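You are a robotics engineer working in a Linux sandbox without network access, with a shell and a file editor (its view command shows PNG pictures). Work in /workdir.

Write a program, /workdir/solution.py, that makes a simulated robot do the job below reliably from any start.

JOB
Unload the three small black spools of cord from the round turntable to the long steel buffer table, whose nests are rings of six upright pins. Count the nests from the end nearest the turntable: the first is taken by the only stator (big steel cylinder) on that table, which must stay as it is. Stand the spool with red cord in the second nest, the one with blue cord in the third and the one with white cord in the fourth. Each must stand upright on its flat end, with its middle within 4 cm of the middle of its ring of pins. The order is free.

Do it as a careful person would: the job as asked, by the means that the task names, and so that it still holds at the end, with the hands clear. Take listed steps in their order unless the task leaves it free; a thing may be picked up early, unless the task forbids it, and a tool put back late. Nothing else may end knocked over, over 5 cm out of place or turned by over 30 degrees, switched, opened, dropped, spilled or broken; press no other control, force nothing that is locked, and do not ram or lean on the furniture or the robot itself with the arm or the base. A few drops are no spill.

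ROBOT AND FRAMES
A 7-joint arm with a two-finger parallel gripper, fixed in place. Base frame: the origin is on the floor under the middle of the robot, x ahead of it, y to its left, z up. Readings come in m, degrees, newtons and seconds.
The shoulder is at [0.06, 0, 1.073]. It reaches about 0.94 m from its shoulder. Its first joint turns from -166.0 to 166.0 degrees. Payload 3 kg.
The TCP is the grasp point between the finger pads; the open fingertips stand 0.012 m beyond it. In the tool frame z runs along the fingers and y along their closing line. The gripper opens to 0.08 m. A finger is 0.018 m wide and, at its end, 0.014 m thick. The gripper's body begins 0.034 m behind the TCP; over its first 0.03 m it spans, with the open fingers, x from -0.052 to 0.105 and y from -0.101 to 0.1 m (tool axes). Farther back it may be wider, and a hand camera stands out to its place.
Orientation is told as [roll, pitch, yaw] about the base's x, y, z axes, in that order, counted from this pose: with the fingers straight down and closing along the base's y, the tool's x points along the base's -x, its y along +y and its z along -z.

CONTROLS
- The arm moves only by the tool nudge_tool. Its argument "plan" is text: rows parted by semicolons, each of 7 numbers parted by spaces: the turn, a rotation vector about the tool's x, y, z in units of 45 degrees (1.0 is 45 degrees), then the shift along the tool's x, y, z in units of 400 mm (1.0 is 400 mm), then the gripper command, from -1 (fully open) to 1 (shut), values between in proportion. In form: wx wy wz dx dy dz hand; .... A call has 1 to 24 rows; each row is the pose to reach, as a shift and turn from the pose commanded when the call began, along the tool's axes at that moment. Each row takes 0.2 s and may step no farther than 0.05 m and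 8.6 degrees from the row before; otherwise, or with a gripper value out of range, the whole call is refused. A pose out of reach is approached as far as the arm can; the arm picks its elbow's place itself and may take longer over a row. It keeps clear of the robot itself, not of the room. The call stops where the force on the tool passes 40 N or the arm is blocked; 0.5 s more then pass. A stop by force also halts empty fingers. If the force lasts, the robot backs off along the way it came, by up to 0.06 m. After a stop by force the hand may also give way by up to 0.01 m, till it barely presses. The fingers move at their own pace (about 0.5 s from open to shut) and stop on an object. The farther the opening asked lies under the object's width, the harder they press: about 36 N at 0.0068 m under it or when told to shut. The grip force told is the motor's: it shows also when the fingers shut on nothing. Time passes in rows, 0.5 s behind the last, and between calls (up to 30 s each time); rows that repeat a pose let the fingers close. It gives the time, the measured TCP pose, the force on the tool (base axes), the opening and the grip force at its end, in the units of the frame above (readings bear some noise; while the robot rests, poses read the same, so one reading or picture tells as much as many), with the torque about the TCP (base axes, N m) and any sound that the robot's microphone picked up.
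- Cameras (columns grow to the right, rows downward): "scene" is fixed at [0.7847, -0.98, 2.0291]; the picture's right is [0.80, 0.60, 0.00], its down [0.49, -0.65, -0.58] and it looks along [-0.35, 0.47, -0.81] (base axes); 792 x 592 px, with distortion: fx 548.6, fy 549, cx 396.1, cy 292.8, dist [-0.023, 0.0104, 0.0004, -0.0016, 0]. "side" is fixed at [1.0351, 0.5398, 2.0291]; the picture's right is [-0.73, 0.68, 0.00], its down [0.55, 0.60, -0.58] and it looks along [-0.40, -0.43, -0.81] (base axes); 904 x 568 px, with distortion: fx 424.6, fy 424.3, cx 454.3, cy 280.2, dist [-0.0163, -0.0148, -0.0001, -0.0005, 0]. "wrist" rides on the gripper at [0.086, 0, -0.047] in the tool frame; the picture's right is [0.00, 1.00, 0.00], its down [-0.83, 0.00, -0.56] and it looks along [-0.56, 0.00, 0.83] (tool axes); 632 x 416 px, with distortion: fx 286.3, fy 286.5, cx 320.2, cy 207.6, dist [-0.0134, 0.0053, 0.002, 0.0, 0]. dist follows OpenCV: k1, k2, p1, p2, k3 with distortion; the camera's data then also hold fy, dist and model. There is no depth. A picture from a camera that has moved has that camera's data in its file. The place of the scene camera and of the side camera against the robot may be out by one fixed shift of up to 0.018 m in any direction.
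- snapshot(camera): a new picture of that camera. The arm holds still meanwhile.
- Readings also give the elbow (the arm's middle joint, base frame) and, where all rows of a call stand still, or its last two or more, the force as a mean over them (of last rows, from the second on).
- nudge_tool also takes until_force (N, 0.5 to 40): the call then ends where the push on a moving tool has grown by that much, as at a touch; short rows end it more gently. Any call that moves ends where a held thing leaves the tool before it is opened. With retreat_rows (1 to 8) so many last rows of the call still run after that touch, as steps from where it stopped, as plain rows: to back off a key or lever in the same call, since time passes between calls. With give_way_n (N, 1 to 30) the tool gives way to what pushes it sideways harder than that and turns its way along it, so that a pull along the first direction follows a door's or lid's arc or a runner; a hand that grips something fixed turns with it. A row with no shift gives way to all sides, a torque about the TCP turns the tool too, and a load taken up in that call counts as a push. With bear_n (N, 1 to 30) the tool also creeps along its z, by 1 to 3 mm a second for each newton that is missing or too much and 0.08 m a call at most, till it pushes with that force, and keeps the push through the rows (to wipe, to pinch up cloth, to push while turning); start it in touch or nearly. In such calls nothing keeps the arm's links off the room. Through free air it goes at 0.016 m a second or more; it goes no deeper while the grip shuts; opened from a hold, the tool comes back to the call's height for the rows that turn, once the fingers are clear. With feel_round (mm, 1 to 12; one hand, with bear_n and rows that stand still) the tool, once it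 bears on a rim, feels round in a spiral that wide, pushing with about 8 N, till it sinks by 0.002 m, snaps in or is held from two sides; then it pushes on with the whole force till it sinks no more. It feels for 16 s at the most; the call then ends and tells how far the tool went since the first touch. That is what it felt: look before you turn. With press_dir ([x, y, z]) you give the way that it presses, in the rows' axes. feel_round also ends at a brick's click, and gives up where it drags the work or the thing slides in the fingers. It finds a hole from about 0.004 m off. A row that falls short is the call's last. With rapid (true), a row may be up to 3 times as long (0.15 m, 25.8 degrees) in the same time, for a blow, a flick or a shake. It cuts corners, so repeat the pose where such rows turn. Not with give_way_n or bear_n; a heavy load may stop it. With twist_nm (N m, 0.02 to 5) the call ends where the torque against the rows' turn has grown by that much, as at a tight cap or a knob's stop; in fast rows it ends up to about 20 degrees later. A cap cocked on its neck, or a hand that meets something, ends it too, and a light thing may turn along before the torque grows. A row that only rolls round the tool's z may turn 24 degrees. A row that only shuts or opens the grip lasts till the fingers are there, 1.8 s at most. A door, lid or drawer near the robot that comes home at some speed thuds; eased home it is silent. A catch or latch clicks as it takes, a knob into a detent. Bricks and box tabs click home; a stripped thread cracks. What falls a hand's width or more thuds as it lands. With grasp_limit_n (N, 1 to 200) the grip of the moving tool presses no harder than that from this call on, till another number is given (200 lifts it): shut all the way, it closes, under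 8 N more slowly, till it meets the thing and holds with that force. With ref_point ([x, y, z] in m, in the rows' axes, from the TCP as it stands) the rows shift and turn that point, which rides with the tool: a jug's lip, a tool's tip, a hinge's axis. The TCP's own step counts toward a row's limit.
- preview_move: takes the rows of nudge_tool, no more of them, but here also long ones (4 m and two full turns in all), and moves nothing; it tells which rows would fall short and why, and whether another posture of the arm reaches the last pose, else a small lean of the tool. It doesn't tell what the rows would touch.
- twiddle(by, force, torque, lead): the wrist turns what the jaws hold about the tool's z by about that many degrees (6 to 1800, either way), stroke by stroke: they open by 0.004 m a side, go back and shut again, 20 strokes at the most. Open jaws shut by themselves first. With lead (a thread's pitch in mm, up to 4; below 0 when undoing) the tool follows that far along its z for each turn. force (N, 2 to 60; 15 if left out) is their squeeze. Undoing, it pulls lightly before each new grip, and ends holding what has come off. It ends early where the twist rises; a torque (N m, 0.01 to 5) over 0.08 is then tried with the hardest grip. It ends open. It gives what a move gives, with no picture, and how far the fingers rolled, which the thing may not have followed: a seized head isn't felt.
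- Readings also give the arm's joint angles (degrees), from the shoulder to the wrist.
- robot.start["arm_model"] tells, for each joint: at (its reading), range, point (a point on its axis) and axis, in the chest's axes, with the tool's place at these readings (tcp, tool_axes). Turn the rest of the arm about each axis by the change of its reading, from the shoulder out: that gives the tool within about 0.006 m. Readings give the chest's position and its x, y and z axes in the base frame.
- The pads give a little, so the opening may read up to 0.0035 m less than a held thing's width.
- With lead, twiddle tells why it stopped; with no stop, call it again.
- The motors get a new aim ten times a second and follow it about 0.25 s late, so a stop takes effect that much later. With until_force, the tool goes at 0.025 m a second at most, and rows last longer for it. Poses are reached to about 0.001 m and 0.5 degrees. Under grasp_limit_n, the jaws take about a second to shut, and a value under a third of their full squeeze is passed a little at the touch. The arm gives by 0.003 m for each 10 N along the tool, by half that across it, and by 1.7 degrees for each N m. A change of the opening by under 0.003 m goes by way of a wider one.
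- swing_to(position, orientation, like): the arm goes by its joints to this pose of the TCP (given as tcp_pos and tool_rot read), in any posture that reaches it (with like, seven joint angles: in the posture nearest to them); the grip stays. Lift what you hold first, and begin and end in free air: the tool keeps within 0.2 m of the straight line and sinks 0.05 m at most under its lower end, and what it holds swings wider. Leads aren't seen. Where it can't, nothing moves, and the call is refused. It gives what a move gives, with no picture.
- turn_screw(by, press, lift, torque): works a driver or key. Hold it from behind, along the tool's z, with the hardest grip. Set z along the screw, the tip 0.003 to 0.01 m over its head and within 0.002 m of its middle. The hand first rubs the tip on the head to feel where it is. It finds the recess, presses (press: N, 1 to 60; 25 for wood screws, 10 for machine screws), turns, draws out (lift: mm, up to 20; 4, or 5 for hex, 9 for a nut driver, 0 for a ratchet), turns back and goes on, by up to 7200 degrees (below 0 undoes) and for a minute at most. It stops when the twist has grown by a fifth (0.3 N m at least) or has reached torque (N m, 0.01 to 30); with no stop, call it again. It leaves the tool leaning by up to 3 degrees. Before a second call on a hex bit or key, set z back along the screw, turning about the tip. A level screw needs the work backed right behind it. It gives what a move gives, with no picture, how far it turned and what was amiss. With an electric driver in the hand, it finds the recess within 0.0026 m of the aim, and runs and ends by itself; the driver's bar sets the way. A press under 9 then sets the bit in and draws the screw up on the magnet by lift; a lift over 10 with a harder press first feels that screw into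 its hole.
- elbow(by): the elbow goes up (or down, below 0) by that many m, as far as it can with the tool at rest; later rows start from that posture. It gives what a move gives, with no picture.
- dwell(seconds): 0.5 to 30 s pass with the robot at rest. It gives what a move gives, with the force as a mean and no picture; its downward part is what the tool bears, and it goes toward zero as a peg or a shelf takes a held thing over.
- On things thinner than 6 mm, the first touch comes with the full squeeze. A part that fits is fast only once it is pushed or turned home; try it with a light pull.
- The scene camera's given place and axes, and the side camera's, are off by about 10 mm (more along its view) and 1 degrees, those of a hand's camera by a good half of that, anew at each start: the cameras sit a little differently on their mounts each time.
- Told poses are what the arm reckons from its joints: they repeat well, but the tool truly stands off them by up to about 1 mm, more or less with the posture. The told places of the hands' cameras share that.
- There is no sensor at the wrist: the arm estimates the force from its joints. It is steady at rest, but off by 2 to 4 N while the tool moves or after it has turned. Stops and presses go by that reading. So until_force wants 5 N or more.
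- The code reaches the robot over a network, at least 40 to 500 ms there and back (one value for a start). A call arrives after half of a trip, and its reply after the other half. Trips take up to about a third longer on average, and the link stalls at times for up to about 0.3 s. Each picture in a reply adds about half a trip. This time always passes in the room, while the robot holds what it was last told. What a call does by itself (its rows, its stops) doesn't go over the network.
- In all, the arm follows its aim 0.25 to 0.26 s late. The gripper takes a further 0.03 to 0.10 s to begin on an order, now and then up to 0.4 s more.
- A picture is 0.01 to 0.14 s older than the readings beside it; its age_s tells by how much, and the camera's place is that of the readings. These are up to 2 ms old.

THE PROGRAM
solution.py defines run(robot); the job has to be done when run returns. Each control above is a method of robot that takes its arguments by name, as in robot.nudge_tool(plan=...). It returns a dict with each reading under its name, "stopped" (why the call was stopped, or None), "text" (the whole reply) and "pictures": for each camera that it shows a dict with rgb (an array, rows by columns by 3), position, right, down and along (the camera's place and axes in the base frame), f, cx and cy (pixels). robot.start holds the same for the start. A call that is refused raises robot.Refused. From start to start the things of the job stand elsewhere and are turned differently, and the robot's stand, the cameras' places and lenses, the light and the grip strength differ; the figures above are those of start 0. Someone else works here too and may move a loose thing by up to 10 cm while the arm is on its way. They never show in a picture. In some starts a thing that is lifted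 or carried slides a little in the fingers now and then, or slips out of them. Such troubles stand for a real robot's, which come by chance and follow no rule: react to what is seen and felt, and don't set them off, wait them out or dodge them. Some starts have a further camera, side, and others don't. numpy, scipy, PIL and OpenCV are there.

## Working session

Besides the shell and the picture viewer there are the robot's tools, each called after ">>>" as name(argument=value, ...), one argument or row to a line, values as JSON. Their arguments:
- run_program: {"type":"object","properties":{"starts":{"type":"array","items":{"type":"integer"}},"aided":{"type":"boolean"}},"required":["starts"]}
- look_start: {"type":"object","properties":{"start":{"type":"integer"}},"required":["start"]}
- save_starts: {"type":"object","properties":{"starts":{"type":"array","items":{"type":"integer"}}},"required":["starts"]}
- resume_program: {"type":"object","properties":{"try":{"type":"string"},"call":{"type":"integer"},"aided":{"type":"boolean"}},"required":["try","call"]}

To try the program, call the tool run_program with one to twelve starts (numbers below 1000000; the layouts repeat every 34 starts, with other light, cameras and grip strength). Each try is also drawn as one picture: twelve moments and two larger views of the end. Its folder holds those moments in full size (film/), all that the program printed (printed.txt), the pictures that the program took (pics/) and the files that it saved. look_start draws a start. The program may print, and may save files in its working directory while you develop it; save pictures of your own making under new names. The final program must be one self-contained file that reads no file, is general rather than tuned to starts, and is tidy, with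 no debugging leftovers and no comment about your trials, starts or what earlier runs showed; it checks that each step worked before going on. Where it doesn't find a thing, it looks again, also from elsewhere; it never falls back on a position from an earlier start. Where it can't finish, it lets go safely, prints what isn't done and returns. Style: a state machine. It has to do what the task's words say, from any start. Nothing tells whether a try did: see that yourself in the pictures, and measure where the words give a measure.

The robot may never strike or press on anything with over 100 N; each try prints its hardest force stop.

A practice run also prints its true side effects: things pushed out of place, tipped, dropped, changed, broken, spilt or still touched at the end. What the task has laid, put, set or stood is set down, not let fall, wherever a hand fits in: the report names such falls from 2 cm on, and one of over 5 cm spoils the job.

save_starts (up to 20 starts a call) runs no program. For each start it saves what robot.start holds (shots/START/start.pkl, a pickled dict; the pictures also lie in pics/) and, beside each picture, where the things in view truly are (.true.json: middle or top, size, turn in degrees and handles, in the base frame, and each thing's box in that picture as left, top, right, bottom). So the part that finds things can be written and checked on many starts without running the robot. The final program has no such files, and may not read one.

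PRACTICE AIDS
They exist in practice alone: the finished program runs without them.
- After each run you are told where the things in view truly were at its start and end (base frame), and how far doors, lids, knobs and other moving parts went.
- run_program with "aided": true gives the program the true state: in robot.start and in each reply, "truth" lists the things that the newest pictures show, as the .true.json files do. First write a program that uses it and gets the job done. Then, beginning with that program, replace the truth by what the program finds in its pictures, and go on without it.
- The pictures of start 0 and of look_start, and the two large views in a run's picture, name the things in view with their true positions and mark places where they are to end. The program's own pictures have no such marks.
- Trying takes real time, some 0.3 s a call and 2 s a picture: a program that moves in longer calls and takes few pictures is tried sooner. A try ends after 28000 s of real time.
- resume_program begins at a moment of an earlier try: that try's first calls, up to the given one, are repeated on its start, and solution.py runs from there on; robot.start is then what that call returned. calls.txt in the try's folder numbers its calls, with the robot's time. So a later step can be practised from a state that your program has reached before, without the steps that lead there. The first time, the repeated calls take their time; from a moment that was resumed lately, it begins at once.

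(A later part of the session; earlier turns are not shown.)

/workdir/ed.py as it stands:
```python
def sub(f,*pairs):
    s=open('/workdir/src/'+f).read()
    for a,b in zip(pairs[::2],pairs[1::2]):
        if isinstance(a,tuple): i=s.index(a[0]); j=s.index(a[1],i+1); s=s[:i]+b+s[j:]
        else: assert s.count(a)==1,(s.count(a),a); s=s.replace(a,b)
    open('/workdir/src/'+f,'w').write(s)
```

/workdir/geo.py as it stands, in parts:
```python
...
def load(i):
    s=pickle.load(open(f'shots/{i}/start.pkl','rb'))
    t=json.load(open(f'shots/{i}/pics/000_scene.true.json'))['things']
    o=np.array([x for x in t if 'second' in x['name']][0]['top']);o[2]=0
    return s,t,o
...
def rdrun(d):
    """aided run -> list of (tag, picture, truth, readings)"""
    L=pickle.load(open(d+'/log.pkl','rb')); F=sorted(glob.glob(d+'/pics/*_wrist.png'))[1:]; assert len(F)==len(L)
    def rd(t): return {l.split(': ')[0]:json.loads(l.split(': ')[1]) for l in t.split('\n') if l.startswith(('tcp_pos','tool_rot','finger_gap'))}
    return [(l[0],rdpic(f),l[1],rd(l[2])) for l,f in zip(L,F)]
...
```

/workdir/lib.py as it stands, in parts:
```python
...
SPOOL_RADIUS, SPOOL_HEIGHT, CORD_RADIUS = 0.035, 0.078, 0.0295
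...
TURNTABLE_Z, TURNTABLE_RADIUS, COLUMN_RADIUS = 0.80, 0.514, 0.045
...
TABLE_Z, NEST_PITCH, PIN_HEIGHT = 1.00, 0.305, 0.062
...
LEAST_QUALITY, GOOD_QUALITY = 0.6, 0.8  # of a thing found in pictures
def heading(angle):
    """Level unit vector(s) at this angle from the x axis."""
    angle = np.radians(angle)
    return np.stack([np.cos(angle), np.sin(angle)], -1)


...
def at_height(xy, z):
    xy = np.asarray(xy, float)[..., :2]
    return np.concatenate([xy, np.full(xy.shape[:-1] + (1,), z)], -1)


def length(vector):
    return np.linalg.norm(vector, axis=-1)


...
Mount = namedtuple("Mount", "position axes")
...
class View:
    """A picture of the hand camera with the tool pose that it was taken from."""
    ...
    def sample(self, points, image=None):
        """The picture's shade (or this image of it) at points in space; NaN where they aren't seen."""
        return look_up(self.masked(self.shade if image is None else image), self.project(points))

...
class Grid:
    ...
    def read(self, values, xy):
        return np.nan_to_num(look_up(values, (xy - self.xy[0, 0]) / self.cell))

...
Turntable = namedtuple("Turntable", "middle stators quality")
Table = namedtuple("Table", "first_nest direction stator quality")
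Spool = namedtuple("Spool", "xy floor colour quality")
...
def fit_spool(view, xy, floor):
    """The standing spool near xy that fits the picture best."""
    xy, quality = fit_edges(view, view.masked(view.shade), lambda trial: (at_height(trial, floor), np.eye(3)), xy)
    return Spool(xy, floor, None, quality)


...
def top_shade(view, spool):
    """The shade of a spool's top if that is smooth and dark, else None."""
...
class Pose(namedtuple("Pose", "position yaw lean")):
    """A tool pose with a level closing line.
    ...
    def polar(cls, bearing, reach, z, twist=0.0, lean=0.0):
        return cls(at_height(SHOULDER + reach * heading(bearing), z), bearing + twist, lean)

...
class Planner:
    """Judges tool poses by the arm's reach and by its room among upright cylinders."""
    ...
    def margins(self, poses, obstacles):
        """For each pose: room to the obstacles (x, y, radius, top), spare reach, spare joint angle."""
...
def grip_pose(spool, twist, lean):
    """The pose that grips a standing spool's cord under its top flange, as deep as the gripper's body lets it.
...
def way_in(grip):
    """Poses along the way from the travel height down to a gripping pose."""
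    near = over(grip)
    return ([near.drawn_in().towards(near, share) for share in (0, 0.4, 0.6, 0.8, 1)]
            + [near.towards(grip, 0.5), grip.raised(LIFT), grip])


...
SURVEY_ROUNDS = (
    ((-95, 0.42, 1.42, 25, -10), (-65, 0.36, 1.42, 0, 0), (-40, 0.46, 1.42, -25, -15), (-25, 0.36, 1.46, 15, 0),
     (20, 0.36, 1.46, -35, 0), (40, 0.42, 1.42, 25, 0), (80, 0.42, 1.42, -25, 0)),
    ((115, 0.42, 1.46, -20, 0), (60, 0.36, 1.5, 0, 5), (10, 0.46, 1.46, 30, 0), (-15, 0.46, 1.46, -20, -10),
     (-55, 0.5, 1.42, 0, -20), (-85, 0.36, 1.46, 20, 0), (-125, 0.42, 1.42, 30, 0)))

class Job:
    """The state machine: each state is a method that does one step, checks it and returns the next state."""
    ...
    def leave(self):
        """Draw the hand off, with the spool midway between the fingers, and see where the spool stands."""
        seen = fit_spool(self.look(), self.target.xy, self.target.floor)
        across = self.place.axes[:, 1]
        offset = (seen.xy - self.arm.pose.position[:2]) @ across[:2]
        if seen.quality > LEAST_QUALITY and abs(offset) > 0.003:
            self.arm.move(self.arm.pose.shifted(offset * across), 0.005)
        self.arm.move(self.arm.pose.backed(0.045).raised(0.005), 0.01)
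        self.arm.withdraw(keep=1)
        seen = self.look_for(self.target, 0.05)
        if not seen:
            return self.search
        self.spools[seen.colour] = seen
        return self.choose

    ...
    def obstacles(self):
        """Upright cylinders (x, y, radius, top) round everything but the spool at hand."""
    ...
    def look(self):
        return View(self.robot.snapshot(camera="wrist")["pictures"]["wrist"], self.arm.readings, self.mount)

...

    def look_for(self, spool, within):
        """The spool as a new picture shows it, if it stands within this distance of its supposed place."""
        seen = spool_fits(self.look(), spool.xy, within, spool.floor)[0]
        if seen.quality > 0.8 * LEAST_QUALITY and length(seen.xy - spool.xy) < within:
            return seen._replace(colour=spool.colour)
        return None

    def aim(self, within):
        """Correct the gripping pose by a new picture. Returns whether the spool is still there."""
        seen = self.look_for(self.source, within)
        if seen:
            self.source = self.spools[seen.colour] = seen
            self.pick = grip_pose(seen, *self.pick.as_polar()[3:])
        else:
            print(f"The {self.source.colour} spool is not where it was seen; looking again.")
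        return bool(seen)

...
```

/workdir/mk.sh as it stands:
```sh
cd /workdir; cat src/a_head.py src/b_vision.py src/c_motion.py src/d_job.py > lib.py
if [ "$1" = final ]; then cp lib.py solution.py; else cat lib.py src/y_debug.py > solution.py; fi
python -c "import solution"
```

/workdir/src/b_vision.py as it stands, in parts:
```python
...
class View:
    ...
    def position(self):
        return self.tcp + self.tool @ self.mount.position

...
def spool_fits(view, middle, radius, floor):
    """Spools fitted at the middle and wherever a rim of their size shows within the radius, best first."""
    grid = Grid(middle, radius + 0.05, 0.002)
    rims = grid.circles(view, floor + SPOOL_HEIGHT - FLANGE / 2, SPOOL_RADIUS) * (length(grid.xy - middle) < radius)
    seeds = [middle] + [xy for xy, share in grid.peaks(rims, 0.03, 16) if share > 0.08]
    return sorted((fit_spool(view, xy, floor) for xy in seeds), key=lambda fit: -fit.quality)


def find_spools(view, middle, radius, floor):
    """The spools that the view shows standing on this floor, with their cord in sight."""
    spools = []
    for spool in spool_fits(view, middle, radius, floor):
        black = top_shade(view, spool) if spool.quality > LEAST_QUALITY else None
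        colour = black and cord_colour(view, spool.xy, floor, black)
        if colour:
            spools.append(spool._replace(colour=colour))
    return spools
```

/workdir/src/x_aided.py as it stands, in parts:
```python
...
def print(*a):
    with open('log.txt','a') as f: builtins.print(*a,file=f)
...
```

View /workdir/v/a.png

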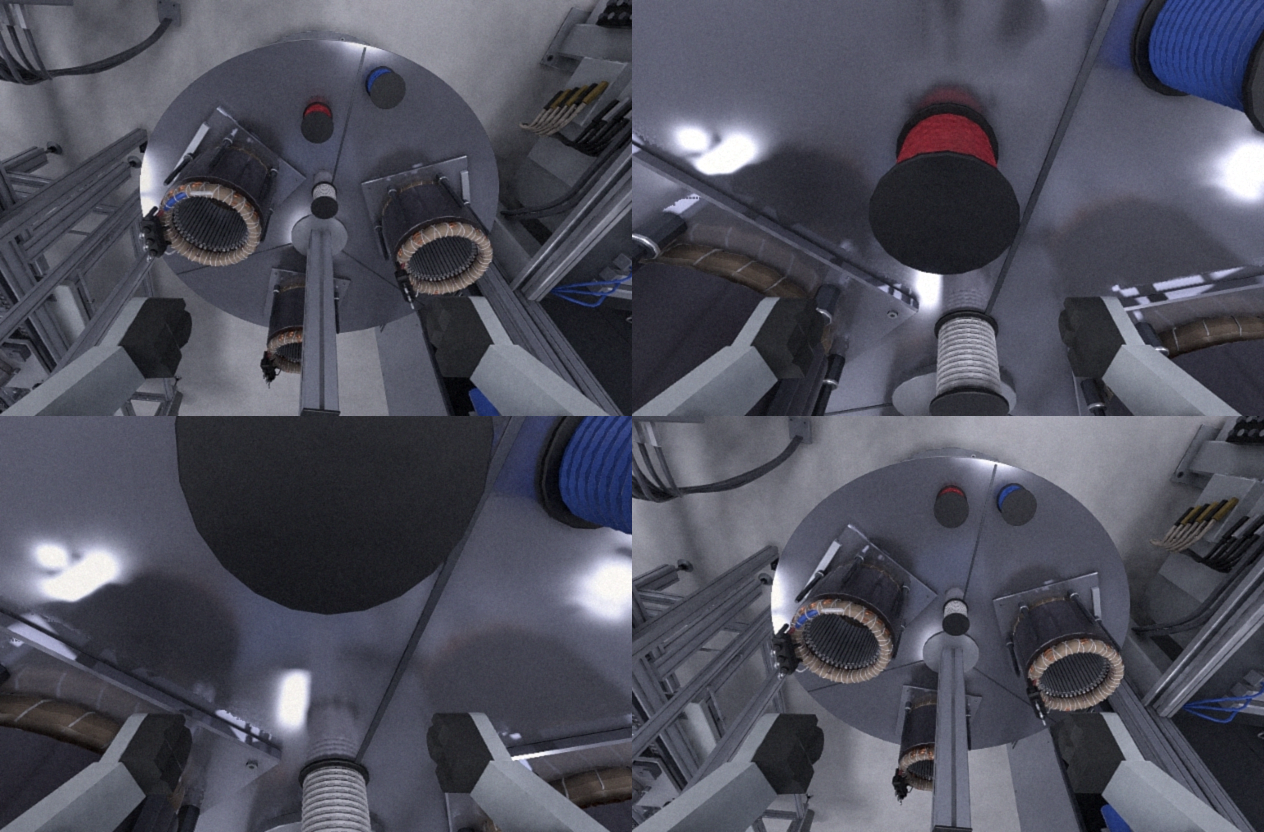

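```bash
cd /workdir && ls runs | tr '\n' ' ' && cat > tlook.py <<'E'
import sys,glob,ast,pickle,numpy as np,geo,lib
from lib import *
rows=[]
for d in sorted(sum([glob.glob(g) for g in sys.argv[1:]],[])):
    try: R=geo.rdrun(d); M=Mount(*pickle.load(open(d+'/mount.pkl','rb')))
    except Exception as e: print(d,'skip'); continue
    L=open(d+'/log.txt').read().split('\n')
    for n,l in enumerate(L):
        if 'snapshot #' in l:
            k=int(l.split('#')[1]); tag,p,t,r=R[k]
            if tag in('approach','leave') and L[n+1].startswith('   found [('):
                _,xy,q=ast.literal_eval(L[n+1][9:])[0]
                v=View(p,r,M); floor=TURNTABLE_Z if r['tcp_pos'][2]<1.03 else TABLE_Z
                s=fit_spool(v,np.array(xy),floor)
                disc = (heading(np.arange(0, 360, 12))[:, None] * [[0.008], [0.016], [0.025]]).reshape(-1, 2)
                top = v.sample(at_height(s.xy + disc, s.floor + SPOOL_HEIGHT))
                top, disc = top[np.isfinite(top)], at_height(disc[np.isfinite(top)], 1.0)
                rough=np.std(top - disc @ np.linalg.lstsq(disc, top, rcond=None)[0]) if len(top)>3 else -1
                rows.append((q,round(s.quality,2),d[5:],k,tag,len(top),round(float(rough),3),round(float((v.shade<np.median(top)).mean()),2),r['tool_rot'][1],top_shade(v,s) is not None))
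rows.sort()
print(len(rows))
for r in rows:
    if r[0]<.75 or not r[-1]: print(*r)
E
python tlook.py 'runs/012*' 'runs/01[01]*' 'runs/00[89]*'
```

```text
003_start1 004_start0 004_start1 004_start13 004_start2 004_start4 004_start8 005_start10 005_start11 005_start12 005_start14 005_start15 005_start16 005_start17 005_start3 005_start5 005_start6 005_start7 005_start9 006_start0 006_start10 006_start11 006_start3 007_start0 007_start10 007_start11 007_start2 008_start18 008_start19 008_start20 008_start21 008_start22 008_start23 008_start24 008_start25 008_start26 008_start27 008_start28 008_start29 009_start19 010_start19 010_start20 010_start25 010_start31 011_start19 011_start20 011_start25 011_start31 012_start68 012_start69 012_start70 012_start71 012_start72 012_start73 012_start74 012_start75 012_start76 012_start77 012_start78 012_start79 runs/009_start19 skip
421
0.26 0.31 012_start71 9 approach 90 0.29 0.16 -0.1 False
0.37 0.4 012_start68 21 approach 90 0.199 0.6 44.8 False
0.4 0.43 012_start79 17 approach 90 0.251 0.15 -0.1 False
0.43 0.37 012_start75 9 approach 90 0.328 0.19 0.1 False
0.44 0.49 010_start25 9 approach 90 0.254 0.81 -30.0 False
0.54 0.5 012_start69 14 approach 90 0.34 0.73 0.0 False
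0.57 0.83 008_start27 16 approach 90 0.045 0.19 40.1 True
0.61 0.61 010_start19 29 approach 90 0.227 0.42 -39.9 False
0.61 0.87 008_start27 10 approach 90 0.062 0.06 -20.0 True
0.63 0.63 010_start31 10 approach 90 0.041 0.1 -30.0 True
0.63 0.65 010_start25 25 approach 90 0.223 0.68 -40.1 False
0.63 0.93 008_start27 22 approach 90 0.063 0.13 30.0 True
0.69 0.7 010_start19 10 approach 90 0.043 0.07 -30.0 True
0.69 0.87 008_start19 12 leave 39 0.055 0.03 -10.0 True
0.71 0.71 011_start19 10 approach 90 0.043 0.06 -30.2 True
0.72 0.72 011_start19 22 approach 90 0.033 0.27 -39.8 True
0.72 0.72 011_start20 22 approach 90 0.115 0.3 -40.2 True
```

```bash
cd /workdir && python -c "
import geo,cv2,numpy as np
ims=[]
for d,k in (('010_start19',29),('010_start25',25),('010_start31',10),('011_start20',22)):
    R=geo.rdrun('runs/'+d); ims.append(R[k][1]['rgb'][...,::-1]); print(d,R[k][3],[(x['name'],x['centre'],x['tilt']) for x in R[k][2] if 'spool' in x['name']])
cv2.imwrite('v/a.png',np.vstack([np.hstack(ims[:2]),np.hstack(ims[2:])]))
"; grep -A1 'snapshot # 29' runs/010_start19/log.txt;  grep -A1 'snapshot # 25' runs/010_start25/log.txt
```

```text
010_start19 {'tcp_pos': [0.5232, 0.6723, 0.9003], 'tool_rot': [-0.4, -39.9, 55.9], 'finger_gap': 0.0799} [('lacing cord spool', [0.523, -0.359, 1.039], 0), ('lacing cord spool', [0.307, -0.577, 1.039], 0), ('lacing cord spool', [0.544, 0.699, 0.839], 0)]
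010_start25 {'tcp_pos': [0.483, 0.7252, 0.8991], 'tool_rot': [-0.1, -40.1, 28.6], 'finger_gap': 0.0796} [('lacing cord spool', [0.491, -0.255, 1.039], 0), ('lacing cord spool', [0.283, -0.476, 1.039], 0), ('lacing cord spool', [0.51, 0.74, 0.839], 0)]
010_start31 {'tcp_pos': [0.4695, 0.3288, 0.902], 'tool_rot': [-0.1, -30.0, 38.8], 'finger_gap': 0.08} [('lacing cord spool', [0.489, 0.345, 0.839], 0), ('lacing cord spool', [0.194, 0.583, 0.839], 0), ('lacing cord spool', [0.46, 0.688, 0.839], 0)]
011_start20 {'tcp_pos': [0.4568, 0.7281, 0.9022], 'tool_rot': [-0.1, -40.2, 46.2], 'finger_gap': 0.08} [('lacing cord spool', [0.451, -0.292, 1.039], 0), ('lacing cord spool', [0.236, -0.509, 1.039], 0), ('lacing cord spool', [0.476, 0.747, 0.839], 0)]
   130 snapshot # 29
   found [(None, [0.5407, 0.695], 0.61)]
   98 snapshot # 25
   found [(None, [0.5075, 0.7388], 0.63)]
```

View /workdir/v/a.png

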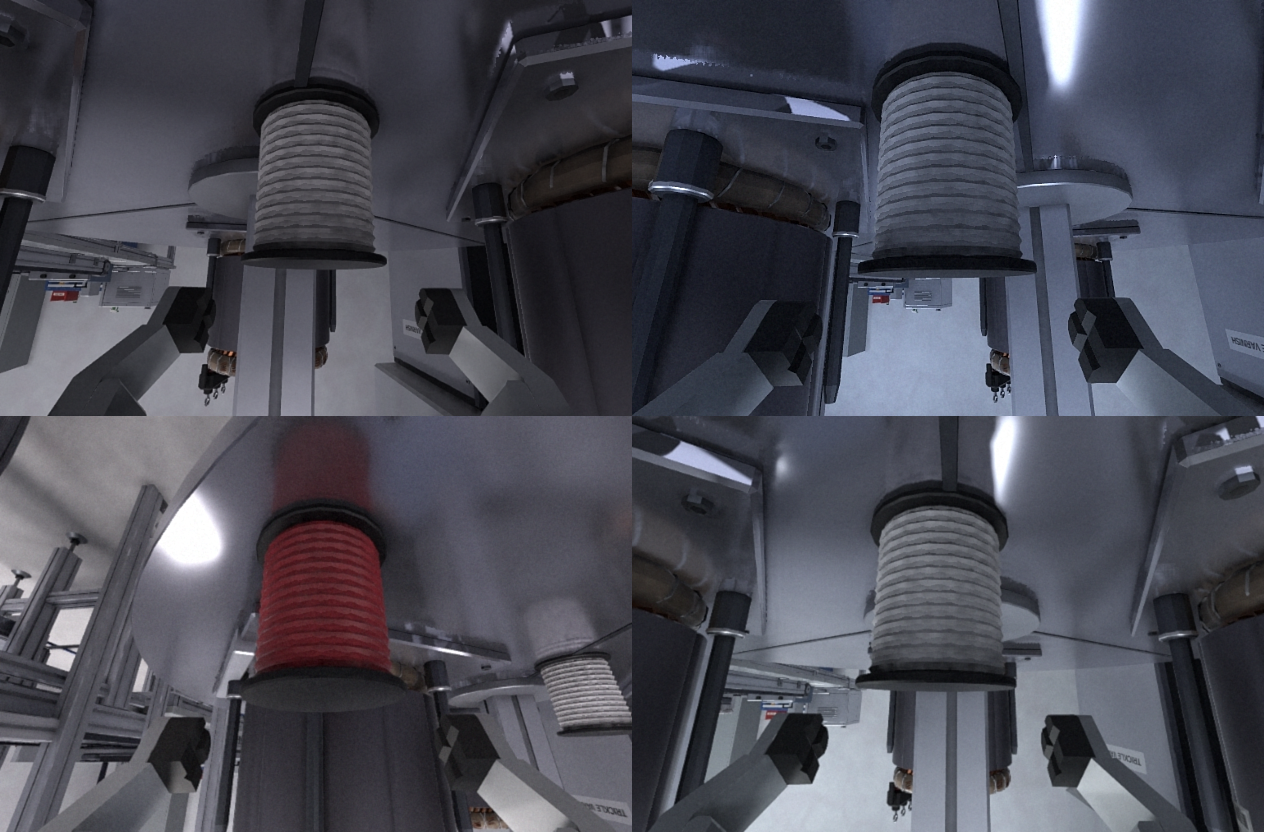

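```bash
cd /workdir && python - <<'E'
from ed import sub
sub('b_vision.py','''def find_spools(view, middle, radius, floor):''','''def find_again(view, spool, within):
    """The spool as the view shows it, if it stands within this distance of its supposed place; else None."""
    seen = spool_fits(view, spool.xy, within, spool.floor)[0]._replace(colour=spool.colour)
    top_edge_on = view.position[2] < spool.floor + SPOOL_HEIGHT + 0.02
    least = 0.8 * LEAST_QUALITY if top_edge_on or top_shade(view, seen) else GOOD_QUALITY
    return seen if seen.quality > least and length(seen.xy - spool.xy) < within else None


def find_spools(view, middle, radius, floor):''')
sub('d_job.py',('    def look_for(self, spool, within):','    def aim(self'),'',
 'self.look_for(self.target, 0.05)','find_again(self.look(), self.target, 0.05)',
 'self.look_for(self.source, within)','find_again(self.look(), self.source, within)',
 '(-15, 0.46, 1.46, -20, -10)','(-15, 0.4, 1.46, -20, -10)','(-55, 0.5, 1.42, 0, -20)','(-55, 0.38, 1.42, 0, -20)')
E
sh mk.sh; python - <<'E'
import geo,numpy as np
from lib import *
s,t,o=geo.load(0); P=Planner(s)
for r in SURVEY_ROUNDS: print(P.margins([Pose.polar(*p) for p in r],[(5,5,.1,0)])[1:])
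E
grep -n "approach white" -A14 runs/012_start72/log.txt | cut -c1-220; grep -A4 Turntable runs/012_start72/log.txt
```

```text
(array([0.0463, 0.1021, 0.0112, 0.0659, 0.0659, 0.0733, 0.0733]), array([53.6756, 65.1372, 41.0609, 58.1168, 58.1171, 65.6811, 65.6808]))
(array([0.0387, 0.0439, 0.0184, 0.0216, 0.0394, 0.0659, 0.0734]), array([48.9929, 56.5287, 46.8333, 44.3129, 41.2027, 58.117 , 38.9827]))
107:== approach white [ 50.3992   0.8667   0.862  139.7438 -45.    ] [-87.341    0.7954   1.062  139.7209 -45.    ] [ 0.0018  0.0222  0.0223  0.0882 33.343  66.4973]
108-   72 nudge 138.6 [0.241, -0.4224, 1.4228] [-0.1, 0.1, -82.3] F [-0.1, -1.2, -1.1] gap 0.08 0.2 [-50.1, -4.6, -15.1, 69.7, -1.4, 114.9, 16.5]  
109-   73 swing 141.2 [0.5169, -0.0515, 1.4226] [-0.1, 22.8, 54.0] F [-4.8, -1.1, -7.7] gap 0.08 0.1 [1.2, 6.6, 3.4, 55.7, -23.4, 130.6, -62.7]  
110-   74 swing_to REFUSED it found no way there; nothing moved
111-   75 nudge 146.1 [0.3316, 0.3726, 1.4238] [-0.2, 45.4, -169.9] F [-5.5, 1.5, -9.5] gap 0.08 0.1 [41.9, -30.4, 16.6, 109.7, -25.7, 69.0, -128.8]  
112-   76 nudge 149.9 [0.5343, 0.6538, 0.9785] [0.0, 44.9, -170.2] F [-7.4, 2.0, -9.4] gap 0.08 0.1 [44.7, 43.2, 18.6, 79.2, -69.3, 46.0, -89.0]  
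113-   77 snapshot # 20
114-   found [(None, [0.6174, 0.6681], 0.9)]
115-   78 nudge 151.5 [0.5691, 0.6593, 0.9269] [-0.1, 44.9, -170.2] F [-6.3, 2.0, -7.6] gap 0.08 0.1 [44.9, 52.2, 16.5, 70.9, -70.8, 43.4, -89.7]  
116-   79 snapshot # 21
117-   found [(None, [0.617, 0.668], 0.93)]
118-   80 nudge 152.8 [0.5868, 0.6635, 0.8999] [0.0, 44.9, -170.2] F [-6.4, 1.0, -8.7] gap 0.08 0.0 [45.2, 57.8, 15.7, 65.0, -70.9, 42.5, -91.0]  
119-   81 snapshot # 22
120-   found [(None, [0.617, 0.6682], 0.98)]
121-   82 nudge 155.8 [0.6107, 0.6667, 0.8616] [0.0, 44.9, -170.6] F [-0.8, 0.4, -0.1] gap 0.08 0.1 [45.7, 66.6, 15.0, 54.8, -70.0, 42.1, -93.7]  
Turntable(middle=array([0.643, 0.786]), stators=array([[0.8479, 0.9982],
       [0.3568, 0.8574],
       [0.7243, 0.5024]]), quality=np.float64(1.0916979442049781)) Table(first_nest=array([ 0.7373, -0.1494]), direction=np.float64(45.25521718614528), stator=array([ 0.728, -0.068]), quality=np.float32(1.7848269)) Mount(position=array([ 0.0781,  0.0019, -0.0474]), axes=array([[-0.0076,  0.9999,  0.0091],
       [-0.8285, -0.0012, -0.56  ],
       [-0.56  , -0.0118,  0.8284]]))
```

```bash
cd /workdir && cat tplan3.py; python - <<'E'
import geo,numpy as np
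from lib import *
s,t,o=geo.load(4)
class R: start=s
J=Job(R); array=np.array
J.turntable=Turntable(middle=array([0.643, 0.786]), stators=array([[0.8479, 0.9982],[0.3568, 0.8574],[0.7243, 0.5024]]), quality=1)
J.table=Table(first_nest=array([ 0.7373, -0.1494]), direction=45.25, stator=array([ 0.728, -0.068]), quality=1)
J.source=Spool(array([.6125,.6678]),.8,'white',1)
ob=J.obstacles()
g=grip_pose(J.source,140,-45)
for o_ in ob:
    r=J.planner.margins(way_in(g),[o_])[0]
    if r.min()<.04: print(np.round(o_,3),r)
for lean in (-30,-35,-40,-45,-55,30,40):
  for tw in (range(100,211,10) if lean<0 else range(-90,91,15)):
    m=[x.min() for x in J.planner.margins(way_in(grip_pose(J.source,tw,lean)),ob)]
    if m[0]>-.005 and m[1]>-.002: print(lean,tw,np.round(m,3))
print([ (x['name'],x.get('centre')) for x in t if 'spool' in x['name'] or 'stator' in x['name']])
E
python -c "
import geo,cv2,numpy as np
R=geo.rdrun('runs/012_start72')
ims=[R[i][1]['rgb'][...,::-1] for i in (7,20,21,22)]
cv2.imwrite('v/a.png',np.vstack([np.hstack(ims[:2]),np.hstack(ims[2:])]))
"
```

```text
from lib import *
import geo,re
C=[(2,.805,.794),(3,.782,.781),(4,.862,.621),(8,.751,.798),(8,.749,.784),(8,.77,.772),(12,.793,.784),(17,.795,.773),(19,.802,.789),(22,.786,.81),(27,.734,.798),(29,.766,.785),(31,.797,.798),(31,.774,.797),(5,.71,.735),(14,.749,.768),(17,.778,.789),(19,.772,.809),(23,.741,.803),(27,.773,.767)]
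for k,u,v in C:
    s,T,o=geo.load(k); o=o[:2]; pl=Planner(s); eu,ev=heading(45),heading(135)
    room=lambda u,v:o+u*eu+v*ev
    st=np.array([x for x in T if 'stator' in x['name']][0]['centre'][:2])
    tc=room(.897,.728); S=(room(.752,.472),room(.745,.982))
    obs=[(*st,.12,1.304),(*tc,.045,1.6),(*tc,.51,.8)]
    for c in S: obs+=[(*c,.13,.96),(*c,.11,1.11)]
    sp=Spool(room(u,v),.8,None,1); out='%d %.3f %.3f r%.3f:'%(k,u,v,length(sp.xy-SHOULDER))
    for lean in (20,30,40,-20,-30,-40,-45,-55,-65):
        tw=np.arange(-90,91,10) if lean>0 else np.r_[np.arange(100,225,5),np.arange(-135,-95,5)]
        W=[way_in(grip_pose(sp,t,lean)) for t in tw]
        r,re_,a=(m.reshape(len(W),-1).min(1) for m in pl.margins([p for w in W for p in w],obs))
        r=np.where((re_>0)&(a>2),r,-1)
        out+=' L%d:'%lean+('%d@%d'%(r.max()*1e3,tw[r.argmax()]) if r.max()>-1 else '-')
    print(out)
[0.643 0.786 0.045 1.6  ] [0.4277 0.29   0.2211 0.1522 0.0834 0.0588 0.0296 0.0296]
[0.357 0.857 0.13  0.96 ] [0.5442 0.3361 0.2378 0.1403 0.0511 0.0369 0.0507 0.0469]
[0.357 0.857 0.11  1.11 ] [0.4418 0.2317 0.1363 0.0684 0.0334 0.047  0.0669 0.0669]
[0.724 0.502 0.2   0.816] [0.6293 0.431  0.3344 0.2416 0.1518 0.0925 0.0686 0.0336]
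[0.724 0.502 0.13  0.96 ] [0.5285 0.3258 0.2264 0.1354 0.0735 0.0379 0.006  0.006 ]
[0.724 0.502 0.11  1.11 ] [0.4215 0.2309 0.1506 0.1092 0.0915 0.0579 0.026  0.026 ]
-30 130 [ 0.002 -0.002 19.185]
-30 140 [-0.005  0.009 29.016]
-35 130 [ 0.006  0.004 25.901]
-35 140 [-0.002  0.016 31.828]
-40 130 [ 0.011  0.01  28.963]
-40 140 [ 0.002  0.022 33.732]
-45 130 [ 0.01   0.014 30.448]
-45 140 [ 0.006  0.026 34.776]
-55 130 [-0.003  0.018 31.407]
-55 140 [ 0.011  0.031 35.533]
30 -45 [ 0.002  0.004 25.782]
40 -45 [ 0.01   0.016 31.778]
[('lacing cord spool', [0.502, 0.488, 0.839]), ('lacing cord spool', [0.401, 0.549, 0.839]), ('lacing cord spool', [0.617, 0.667, 0.839]), ('stator', [0.726, -0.065, 1.152])]
```

View /workdir/v/a.png

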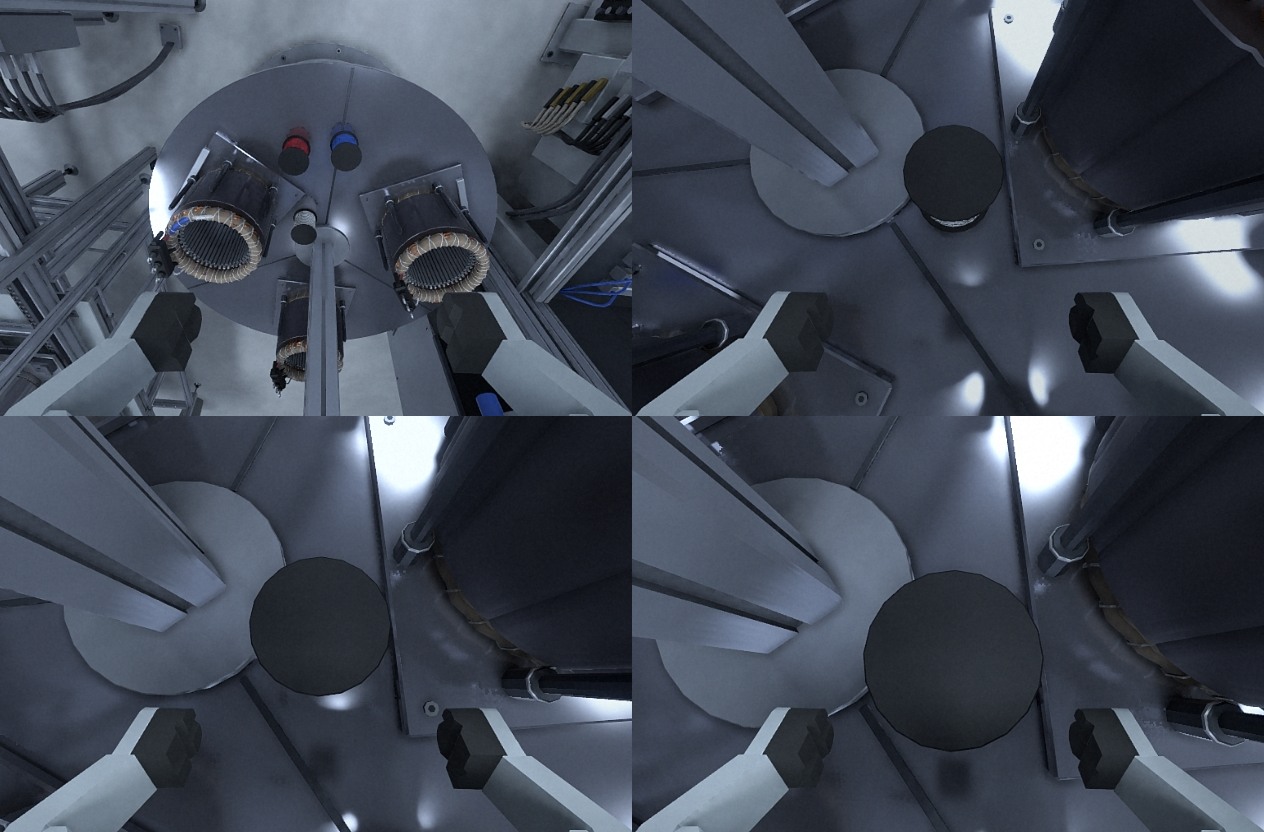

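>>> run_program(
  starts=[80,81,82,83,84,85,86,87,88,89,90,91],
)

```text
start 80: the program ran to its end; ended at 270 s after 128 calls; force stops 0; side effects: none; picture: runs/013_start80/film.png
truly, at the start (base frame, m): lacing cord spool middle [0.431, 0.559, 0.839], turned 45.0 degrees; buffer table second nest top [0.454, -0.298, 1.0], turned 45.0 degrees; lacing cord spool middle [0.242, 0.667, 0.839], turned -36.0 degrees; buffer table third nest top [0.238, -0.514, 1.0], turned 45.0 degrees; lacing cord spool middle [0.468, 0.718, 0.839], turned 47.0 degrees; buffer table fourth nest top [0.022, -0.73, 1.0], turned 45.0 degrees; stator middle [0.725, -0.183, 1.152], turned -132.0 degrees
truly, at the end (base frame, m): lacing cord spool middle [0.45, -0.295, 1.039], turned -48.0 degrees; buffer table second nest top [0.454, -0.298, 1.0], turned 45.0 degrees; lacing cord spool middle [0.23, -0.5, 1.039], turned 167.0 degrees; buffer table third nest top [0.238, -0.514, 1.0], turned 45.0 degrees; lacing cord spool middle [0.019, -0.727, 1.039], turned -77.0 degrees; buffer table fourth nest top [0.022, -0.73, 1.0], turned 45.0 degrees; stator middle [0.725, -0.183, 1.152], turned -132.0 degrees
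truly, parts that move: rotary table turns from 0 (shut) to 360 (open) degrees: 0 at the start, 0 to 0 on the way, -0 at the end
The blue spool is not where it was seen; looking again.
The blue spool has tilted in the fingers by 18 degrees.
Done: all three spools stand in their nests.

start 81: the program ran to its end; ended at 255 s after 128 calls; force stops 0; side effects: none; picture: runs/013_start81/film.png
truly, at the start (base frame, m): lacing cord spool middle [0.477, 0.505, 0.839], turned 51.0 degrees; buffer table second nest top [0.454, -0.298, 1.0], turned 45.0 degrees; lacing cord spool middle [0.192, 0.612, 0.839], turned 82.0 degrees; buffer table third nest top [0.238, -0.514, 1.0], turned 45.0 degrees; lacing cord spool middle [0.45, 0.779, 0.839], turned 135.0 degrees; buffer table fourth nest top [0.022, -0.73, 1.0], turned 45.0 degrees; stator middle [0.631, -0.155, 1.152], turned 36.0 degrees
truly, at the end (base frame, m): lacing cord spool middle [0.452, -0.291, 1.039], turned 52.0 degrees; buffer table second nest top [0.454, -0.298, 1.0], turned 45.0 degrees; lacing cord spool middle [0.235, -0.51, 1.039], turned -80.0 degrees; buffer table third nest top [0.238, -0.514, 1.0], turned 45.0 degrees; lacing cord spool middle [0.028, -0.724, 1.039], turned -46.0 degrees; buffer table fourth nest top [0.022, -0.73, 1.0], turned 45.0 degrees; stator middle [0.631, -0.155, 1.152], turned 36.0 degrees
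truly, parts that move: rotary table turns from 0 (shut) to 360 (open) degrees: 0 at the start, 0 to 0 on the way, -0 at the end
The red spool is not where it was seen; looking again.
The white spool has tilted in the fingers by 19 degrees.
Done: all three spools stand in their nests.

start 82: the program ran to its end; ended at 213 s after 106 calls; force stops 0; side effects: none; picture: runs/013_start82/film.png
truly, at the start (base frame, m): lacing cord spool middle [0.428, 0.5, 0.839], turned 170.0 degrees; buffer table second nest top [0.454, -0.228, 1.0], turned 45.0 degrees; lacing cord spool middle [0.149, 0.732, 0.839], turned 169.0 degrees; buffer table third nest top [0.238, -0.443, 1.0], turned 45.0 degrees; lacing cord spool middle [0.404, 0.766, 0.839], turned -52.0 degrees; buffer table fourth nest top [0.023, -0.659, 1.0], turned 45.0 degrees; stator middle [0.719, 0.054, 1.152], turned -86.0 degrees
truly, at the end (base frame, m): lacing cord spool middle [0.455, -0.225, 1.039], turned 87.0 degrees; buffer table second nest top [0.454, -0.228, 1.0], turned 45.0 degrees; lacing cord spool middle [0.239, -0.441, 1.039], turned 4.0 degrees; buffer table third nest top [0.238, -0.443, 1.0], turned 45.0 degrees; lacing cord spool middle [0.022, -0.656, 1.039], turned 129.0 degrees; buffer table fourth nest top [0.023, -0.659, 1.0], turned 45.0 degrees; stator middle [0.719, 0.054, 1.152], turned -86.0 degrees
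truly, parts that move: rotary table turns from 0 (shut) to 360 (open) degrees: -0 at the start, -0 to -0 on the way, -0 at the end
Done: all three spools stand in their nests.

start 83: the program ran to its end; ended at 212 s after 107 calls; force stops 0; side effects: none; picture: runs/013_start83/film.png
truly, at the start (base frame, m): lacing cord spool middle [0.398, 0.494, 0.839], turned -94.0 degrees; buffer table second nest top [0.454, -0.298, 1.0], turned 45.0 degrees; lacing cord spool middle [0.217, 0.556, 0.839], turned 8.0 degrees; buffer table third nest top [0.238, -0.514, 1.0], turned 45.0 degrees; lacing cord spool middle [0.438, 0.694, 0.839], turned 114.0 degrees; buffer table fourth nest top [0.022, -0.73, 1.0], turned 45.0 degrees; stator middle [0.595, -0.11, 1.152], turned -74.0 degrees
truly, at the end (base frame, m): lacing cord spool middle [0.453, -0.292, 1.039], turned -96.0 degrees; buffer table second nest top [0.454, -0.298, 1.0], turned 45.0 degrees; lacing cord spool middle [0.237, -0.508, 1.039], turned -152.0 degrees; buffer table third nest top [0.238, -0.514, 1.0], turned 45.0 degrees; lacing cord spool middle [0.023, -0.723, 1.039], turned -10.0 degrees; buffer table fourth nest top [0.022, -0.73, 1.0], turned 45.0 degrees; stator middle [0.595, -0.11, 1.152], turned -74.0 degrees
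truly, parts that move: rotary table turns from 0 (shut) to 360 (open) degrees: 0 at the start, 0 to 0 on the way, 0 at the end
Done: all three spools stand in their nests.

start 84: the program ran to its end; ended at 253 s after 136 calls; force stops 0; side effects: none; picture: runs/013_start84/film.png
truly, at the start (base frame, m): lacing cord spool middle [0.454, 0.472, 0.839], turned 45.0 degrees; buffer table second nest top [0.419, -0.263, 1.0], turned 45.0 degrees; lacing cord spool middle [0.146, 0.757, 0.839], turned -23.0 degrees; buffer table third nest top [0.203, -0.479, 1.0], turned 45.0 degrees; lacing cord spool middle [0.433, 0.771, 0.839], turned -40.0 degrees; buffer table fourth nest top [-0.013, -0.694, 1.0], turned 45.0 degrees; stator middle [0.701, 0.039, 1.152], turned 33.0 degrees
truly, at the end (base frame, m): lacing cord spool middle [0.418, -0.26, 1.039], turned -90.0 degrees; buffer table second nest top [0.419, -0.263, 1.0], turned 45.0 degrees; lacing cord spool middle [0.204, -0.475, 1.039], turned -120.0 degrees; buffer table third nest top [0.203, -0.479, 1.0], turned 45.0 degrees; lacing cord spool middle [-0.012, -0.689, 1.039], turned 180.0 degrees; buffer table fourth nest top [-0.013, -0.694, 1.0], turned 45.0 degrees; stator middle [0.701, 0.039, 1.152], turned 33.0 degrees
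truly, parts that move: rotary table turns from 0 (shut) to 360 (open) degrees: 0 at the start, 0 to 0 on the way, -0 at the end
Done: all three spools stand in their nests.

start 85: the program ran to its end; ended at 211 s after 106 calls; force stops 0; side effects: none; picture: runs/013_start85/film.png
truly, at the start (base frame, m): lacing cord spool middle [0.466, 0.504, 0.839], turned 13.0 degrees; buffer table second nest top [0.525, -0.369, 1.0], turned 45.0 degrees; lacing cord spool middle [0.282, 0.513, 0.839], turned 43.0 degrees; buffer table third nest top [0.309, -0.585, 1.0], turned 45.0 degrees; lacing cord spool middle [0.578, 0.681, 0.839], turned -6.0 degrees; buffer table fourth nest top [0.093, -0.8, 1.0], turned 45.0 degrees; stator middle [0.658, -0.185, 1.152], turned -84.0 degrees
truly, at the end (base frame, m): lacing cord spool middle [0.522, -0.363, 1.039], turned 29.0 degrees; buffer table second nest top [0.525, -0.369, 1.0], turned 45.0 degrees; lacing cord spool middle [0.307, -0.581, 1.039], turned -105.0 degrees; buffer table third nest top [0.309, -0.585, 1.0], turned 45.0 degrees; lacing cord spool middle [0.093, -0.798, 1.039], turned -126.0 degrees; buffer table fourth nest top [0.093, -0.8, 1.0], turned 45.0 degrees; stator middle [0.658, -0.185, 1.152], turned -84.0 degrees
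truly, parts that move: rotary table turns from 0 (shut) to 360 (open) degrees: 0 at the start, 0 to 0 on the way, 0 at the end
Done: all three spools stand in their nests.

start 86: the program ran to its end; ended at 220 s after 115 calls; force stops 0; side effects: none; picture: runs/013_start86/film.png
truly, at the start (base frame, m): lacing cord spool middle [0.513, 0.611, 0.839], turned -122.0 degrees; buffer table second nest top [0.525, -0.228, 1.0], turned 45.0 degrees; lacing cord spool middle [0.232, 0.82, 0.839], turned 115.0 degrees; buffer table third nest top [0.309, -0.443, 1.0], turned 45.0 degrees; lacing cord spool middle [0.438, 0.743, 0.839], turned -171.0 degrees; buffer table fourth nest top [0.093, -0.659, 1.0], turned 45.0 degrees; stator middle [0.783, -0.093, 1.152], turned 103.0 degrees
truly, at the end (base frame, m): lacing cord spool middle [0.522, -0.223, 1.039], turned 155.0 degrees; buffer table second nest top [0.525, -0.228, 1.0], turned 45.0 degrees; lacing cord spool middle [0.308, -0.44, 1.039], turned -23.0 degrees; buffer table third nest top [0.309, -0.443, 1.0], turned 45.0 degrees; lacing cord spool middle [0.095, -0.657, 1.039], turned 20.0 degrees; buffer table fourth nest top [0.093, -0.659, 1.0], turned 45.0 degrees; stator middle [0.783, -0.093, 1.152], turned 103.0 degrees
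truly, parts that move: rotary table turns from 0 (shut) to 360 (open) degrees: 0 at the start, 0 to 0 on the way, -0 at the end
The red spool is not where it was seen; looking again.
Done: all three spools stand in their nests.

start 87: the program ran to its end; ended at 260 s after 136 calls; force stops 0; side effects: none; picture: runs/013_start87/film.png
truly, at the start (base frame, m): lacing cord spool middle [0.564, 0.401, 0.839], turned -132.0 degrees; buffer table second nest top [0.525, -0.369, 1.0], turned 45.0 degrees; lacing cord spool middle [0.316, 0.522, 0.839], turned -142.0 degrees; buffer table third nest top [0.309, -0.585, 1.0], turned 45.0 degrees; lacing cord spool middle [0.544, 0.699, 0.839], turned 34.0 degrees; buffer table fourth nest top [0.093, -0.8, 1.0], turned 45.0 degrees; stator middle [0.698, -0.233, 1.152], turned -41.0 degrees
truly, at the end (base frame, m): lacing cord spool middle [0.518, -0.364, 1.039], turned 177.0 degrees; buffer table second nest top [0.525, -0.369, 1.0], turned 45.0 degrees; lacing cord spool middle [0.304, -0.581, 1.039], turned 72.0 degrees; buffer table third nest top [0.309, -0.585, 1.0], turned 45.0 degrees; lacing cord spool middle [0.09, -0.798, 1.039], turned -109.0 degrees; buffer table fourth nest top [0.093, -0.8, 1.0], turned 45.0 degrees; stator middle [0.698, -0.233, 1.152], turned -41.0 degrees
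truly, parts that move: rotary table turns from 0 (shut) to 360 (open) degrees: -0 at the start, -0 to -0 on the way, -0 at the end
The red spool is not where it was seen; looking again.
Done: all three spools stand in their nests.

start 88: the program ran to its end; ended at 227 s after 118 calls; force stops 0; side effects: none; picture: runs/013_start88/film.png
truly, at the start (base frame, m): lacing cord spool middle [0.401, 0.566, 0.839], turned -137.0 degrees; buffer table second nest top [0.454, -0.298, 1.0], turned 45.0 degrees; lacing cord spool middle [0.298, 0.607, 0.839], turned 91.0 degrees; buffer table third nest top [0.238, -0.514, 1.0], turned 45.0 degrees; lacing cord spool middle [0.476, 0.747, 0.839], turned -92.0 degrees; buffer table fourth nest top [0.023, -0.73, 1.0], turned 45.0 degrees; stator middle [0.716, -0.164, 1.152], turned -150.0 degrees
truly, at the end (base frame, m): lacing cord spool middle [0.451, -0.293, 1.039], turned 116.0 degrees; buffer table second nest top [0.454, -0.298, 1.0], turned 45.0 degrees; lacing cord spool middle [0.236, -0.51, 1.039], turned -63.0 degrees; buffer table third nest top [0.238, -0.514, 1.0], turned 45.0 degrees; lacing cord spool middle [0.021, -0.727, 1.039], turned 124.0 degrees; buffer table fourth nest top [0.023, -0.73, 1.0], turned 45.0 degrees; stator middle [0.716, -0.164, 1.152], turned -150.0 degrees
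truly, parts that move: rotary table turns from 0 (shut) to 360 (open) degrees: 0 at the start, 0 to 0 on the way, 0 at the end
The red spool is not where it was seen; looking again.
Done: all three spools stand in their nests.

start 89: the program ran to its end; ended at 217 s after 105 calls; force stops 0; side effects: none; picture: runs/013_start89/film.png
truly, at the start (base frame, m): lacing cord spool middle [0.539, 0.433, 0.839], turned -58.0 degrees; buffer table second nest top [0.525, -0.369, 1.0], turned 45.0 degrees; lacing cord spool middle [0.305, 0.486, 0.839], turned 122.0 degrees; buffer table third nest top [0.309, -0.585, 1.0], turned 45.0 degrees; lacing cord spool middle [0.507, 0.641, 0.839], turned 75.0 degrees; buffer table fourth nest top [0.093, -0.8, 1.0], turned 45.0 degrees; stator middle [0.704, -0.221, 1.152], turned -85.0 degrees
truly, at the end (base frame, m): lacing cord spool middle [0.519, -0.364, 1.039], turned -93.0 degrees; buffer table second nest top [0.525, -0.369, 1.0], turned 45.0 degrees; lacing cord spool middle [0.304, -0.58, 1.039], turned -24.0 degrees; buffer table third nest top [0.309, -0.585, 1.0], turned 45.0 degrees; lacing cord spool middle [0.088, -0.796, 1.039], turned -78.0 degrees; buffer table fourth nest top [0.093, -0.8, 1.0], turned 45.0 degrees; stator middle [0.704, -0.221, 1.152], turned -85.0 degrees
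truly, parts that move: rotary table turns from 0 (shut) to 360 (open) degrees: 0 at the start, 0 to 0 on the way, -0 at the end
Done: all three spools stand in their nests.

start 90: the program ran to its end; ended at 245 s after 120 calls; force stops 0; side effects: none; picture: runs/013_start90/film.png
truly, at the start (base frame, m): lacing cord spool middle [0.396, 0.594, 0.839], turned 45.0 degrees; buffer table second nest top [0.419, -0.263, 1.0], turned 45.0 degrees; lacing cord spool middle [0.163, 0.696, 0.839], turned -76.0 degrees; buffer table third nest top [0.203, -0.479, 1.0], turned 45.0 degrees; lacing cord spool middle [0.427, 0.794, 0.839], turned 40.0 degrees; buffer table fourth nest top [-0.013, -0.694, 1.0], turned 45.0 degrees; stator middle [0.539, 0.018, 1.152], turned 117.0 degrees
truly, at the end (base frame, m): lacing cord spool middle [0.419, -0.26, 1.039], turned -36.0 degrees; buffer table second nest top [0.419, -0.263, 1.0], turned 45.0 degrees; lacing cord spool middle [0.203, -0.475, 1.039], turned 166.0 degrees; buffer table third nest top [0.203, -0.479, 1.0], turned 45.0 degrees; lacing cord spool middle [-0.013, -0.69, 1.039], turned -131.0 degrees; buffer table fourth nest top [-0.013, -0.694, 1.0], turned 45.0 degrees; stator middle [0.539, 0.018, 1.152], turned 117.0 degrees
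truly, parts that move: rotary table turns from 0 (shut) to 360 (open) degrees: 0 at the start, 0 to 0 on the way, -0 at the end
The blue spool is not where it was seen; looking again.
Done: all three spools stand in their nests.

start 91: the program ran to its end; ended at 266 s after 129 calls; force stops 0; side effects: none; picture: runs/013_start91/film.png
truly, at the start (base frame, m): lacing cord spool middle [0.484, 0.584, 0.839], turned -133.0 degrees; buffer table second nest top [0.525, -0.299, 1.0], turned 45.0 degrees; lacing cord spool middle [0.235, 0.683, 0.839], turned 76.0 degrees; buffer table third nest top [0.309, -0.514, 1.0], turned 45.0 degrees; lacing cord spool middle [0.535, 0.741, 0.839], turned -56.0 degrees; buffer table fourth nest top [0.093, -0.73, 1.0], turned 45.0 degrees; stator middle [0.66, -0.115, 1.152], turned -167.0 degrees
truly, at the end (base frame, m): lacing cord spool middle [0.521, -0.292, 1.039], turned -84.0 degrees; buffer table second nest top [0.525, -0.299, 1.0], turned 45.0 degrees; lacing cord spool middle [0.307, -0.508, 1.039], turned -78.0 degrees; buffer table third nest top [0.309, -0.514, 1.0], turned 45.0 degrees; lacing cord spool middle [0.092, -0.724, 1.039], turned 149.0 degrees; buffer table fourth nest top [0.093, -0.73, 1.0], turned 45.0 degrees; stator middle [0.66, -0.115, 1.152], turned -167.0 degrees
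truly, parts that move: rotary table turns from 0 (shut) to 360 (open) degrees: 0 at the start, 0 to 0 on the way, 0 at the end
Done: all three spools stand in their nests.
```

```bash
cd /workdir; python ana.py 'runs/013*'; python tlook.py 'runs/013*'; grep -E "^==|found" runs/013_start84/log.txt | cut -c1-170 | head -20;  grep -E "^==|found" runs/013_start87/log.txt | cut -c1-170 | head -22
```

```text
013_start80 r L0 r30/28 b L0 r41/27 a:q0.49 b L20 r21/11 tilt-18 w L-20 r27/30
013_start81 r L10 r13/17 a:q0.33 r L0 r31/26 b L0 r41/27 w L-30 r17/26 ref tilt19 tilt11
013_start82 r L0 r41/28 b L0 r41/28 w L-20 r37/30
013_start83 r L10 r41/18 tilt-7 b L0 r41/28 w L-10 r29/31
013_start84 r L0 r25/27 b L0 r35/28 w L-30 r25/25 tilt5
013_start85 r L10 r39/11 b L0 r41/28 w L-30 r20/25
013_start86 r L0 r23/27 a:q0.36 r L0 r41/27 b L20 r30/16 w L-20 r43/29
013_start87 r L10 r16/15 a:q0.54 r L0 r41/22 b L0 r41/28 w L20 r25/11 tilt-6
013_start88 r L0 r31/28 a:q0.23 r L0 r35/28 b L0 r41/27 w L-30 r21/26
013_start89 r L0 r11/25 b L0 r41/28 w L-20 r30/29
013_start90 r L0 r33/28 b L0 r41/28 a:q0.33 b L0 r41/28 w L-30 r20/25
013_start91 r L10 r37/20 tilt-4 b L0 r41/27 w L-30 r22/25 ref
157
0.23 0.34 013_start88 10 approach 90 0.399 0.47 -0.1 False
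0.33 0.33 013_start81 9 approach 90 0.319 0.35 -10.0 False
0.33 0.43 013_start90 15 approach 90 0.089 0.24 -0.1 True
0.36 0.36 013_start86 9 approach 90 0.224 0.27 0.0 False
0.49 0.46 013_start80 15 approach 90 0.32 0.18 -0.1 False
0.54 0.59 013_start87 17 approach 90 0.207 0.41 -10.1 False
== survey
== search
   found [('red', [0.4545, 0.4713], 0.9), ('blue', [0.1483, 0.7564], 0.88), ('white', [0.4328, 0.7676], 0.8)]
   found []
   found []
   found []
   found [('blue', [0.1498, 0.7552], 0.89), ('red', [0.4559, 0.4704], 0.85), ('white', [0.4343, 0.7662], 0.71)]
   found []
   found []
   found []
   found [('red', [0.4532, 0.4698], 0.98), ('blue', [0.1478, 0.7549], 0.9), ('white', [0.4327, 0.7657], 0.69)]
   found []
   found []
   found []
== choose
== approach red [50.0704  0.6127  0.854   0.      0.    ] [-35.7901   0.4443   1.054  -45.       0.    ] [ 0.0257  0.0279  0.1946  0.3164 60.4428 34.626 ]
   found [(None, [0.4549, 0.4726], 0.98)]
   found [(None, [0.4544, 0.4723], 0.99)]
   found [(None, [0.4541, 0.4723], 0.96)]
== grasp
== survey
== search
   found [('red', [0.5636, 0.3994], 0.98), ('blue', [0.317, 0.521], 0.95), ('white', [0.5442, 0.6953], 0.79)]
   found []
   found []
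   found []
   found [('blue', [0.3182, 0.5201], 1.0), ('red', [0.5648, 0.3978], 0.91), ('white', [0.5454, 0.694], 0.79)]
   found []
   found []
   found []
   found [('white', [0.544, 0.6968], 1.0), ('blue', [0.3168, 0.5207], 0.94), ('red', [0.5629, 0.3993], 0.91)]
== choose
== approach red [38.4004  0.6421  0.854  15.016  10.    ] [-38.481    0.5857   1.054   90.0679  10.    ] [ 0.0163  0.0159  0.1976  0.1863 59.3882 62.4491]
   found [(None, [0.5638, 0.4008], 0.92)]
   found [(None, [0.5617, 0.4002], 0.54)]
== search
   found [('red', [0.512, 0.3554], 0.96), ('blue', [0.3177, 0.5211], 0.96), ('white', [0.545, 0.6956], 0.9)]
== choose
== approach red [38.1759  0.575   0.854   0.      0.    ] [-38.413    0.5857   1.054   30.       0.    ] [ 0.041   0.0229  0.2322  0.1874 51.9661 62.1812]
   found [(None, [0.5122, 0.3567], 0.97)]
   found [(None, [0.5114, 0.3566], 0.96)]
   found [(None, [0.5112, 0.3571], 0.97)]
```

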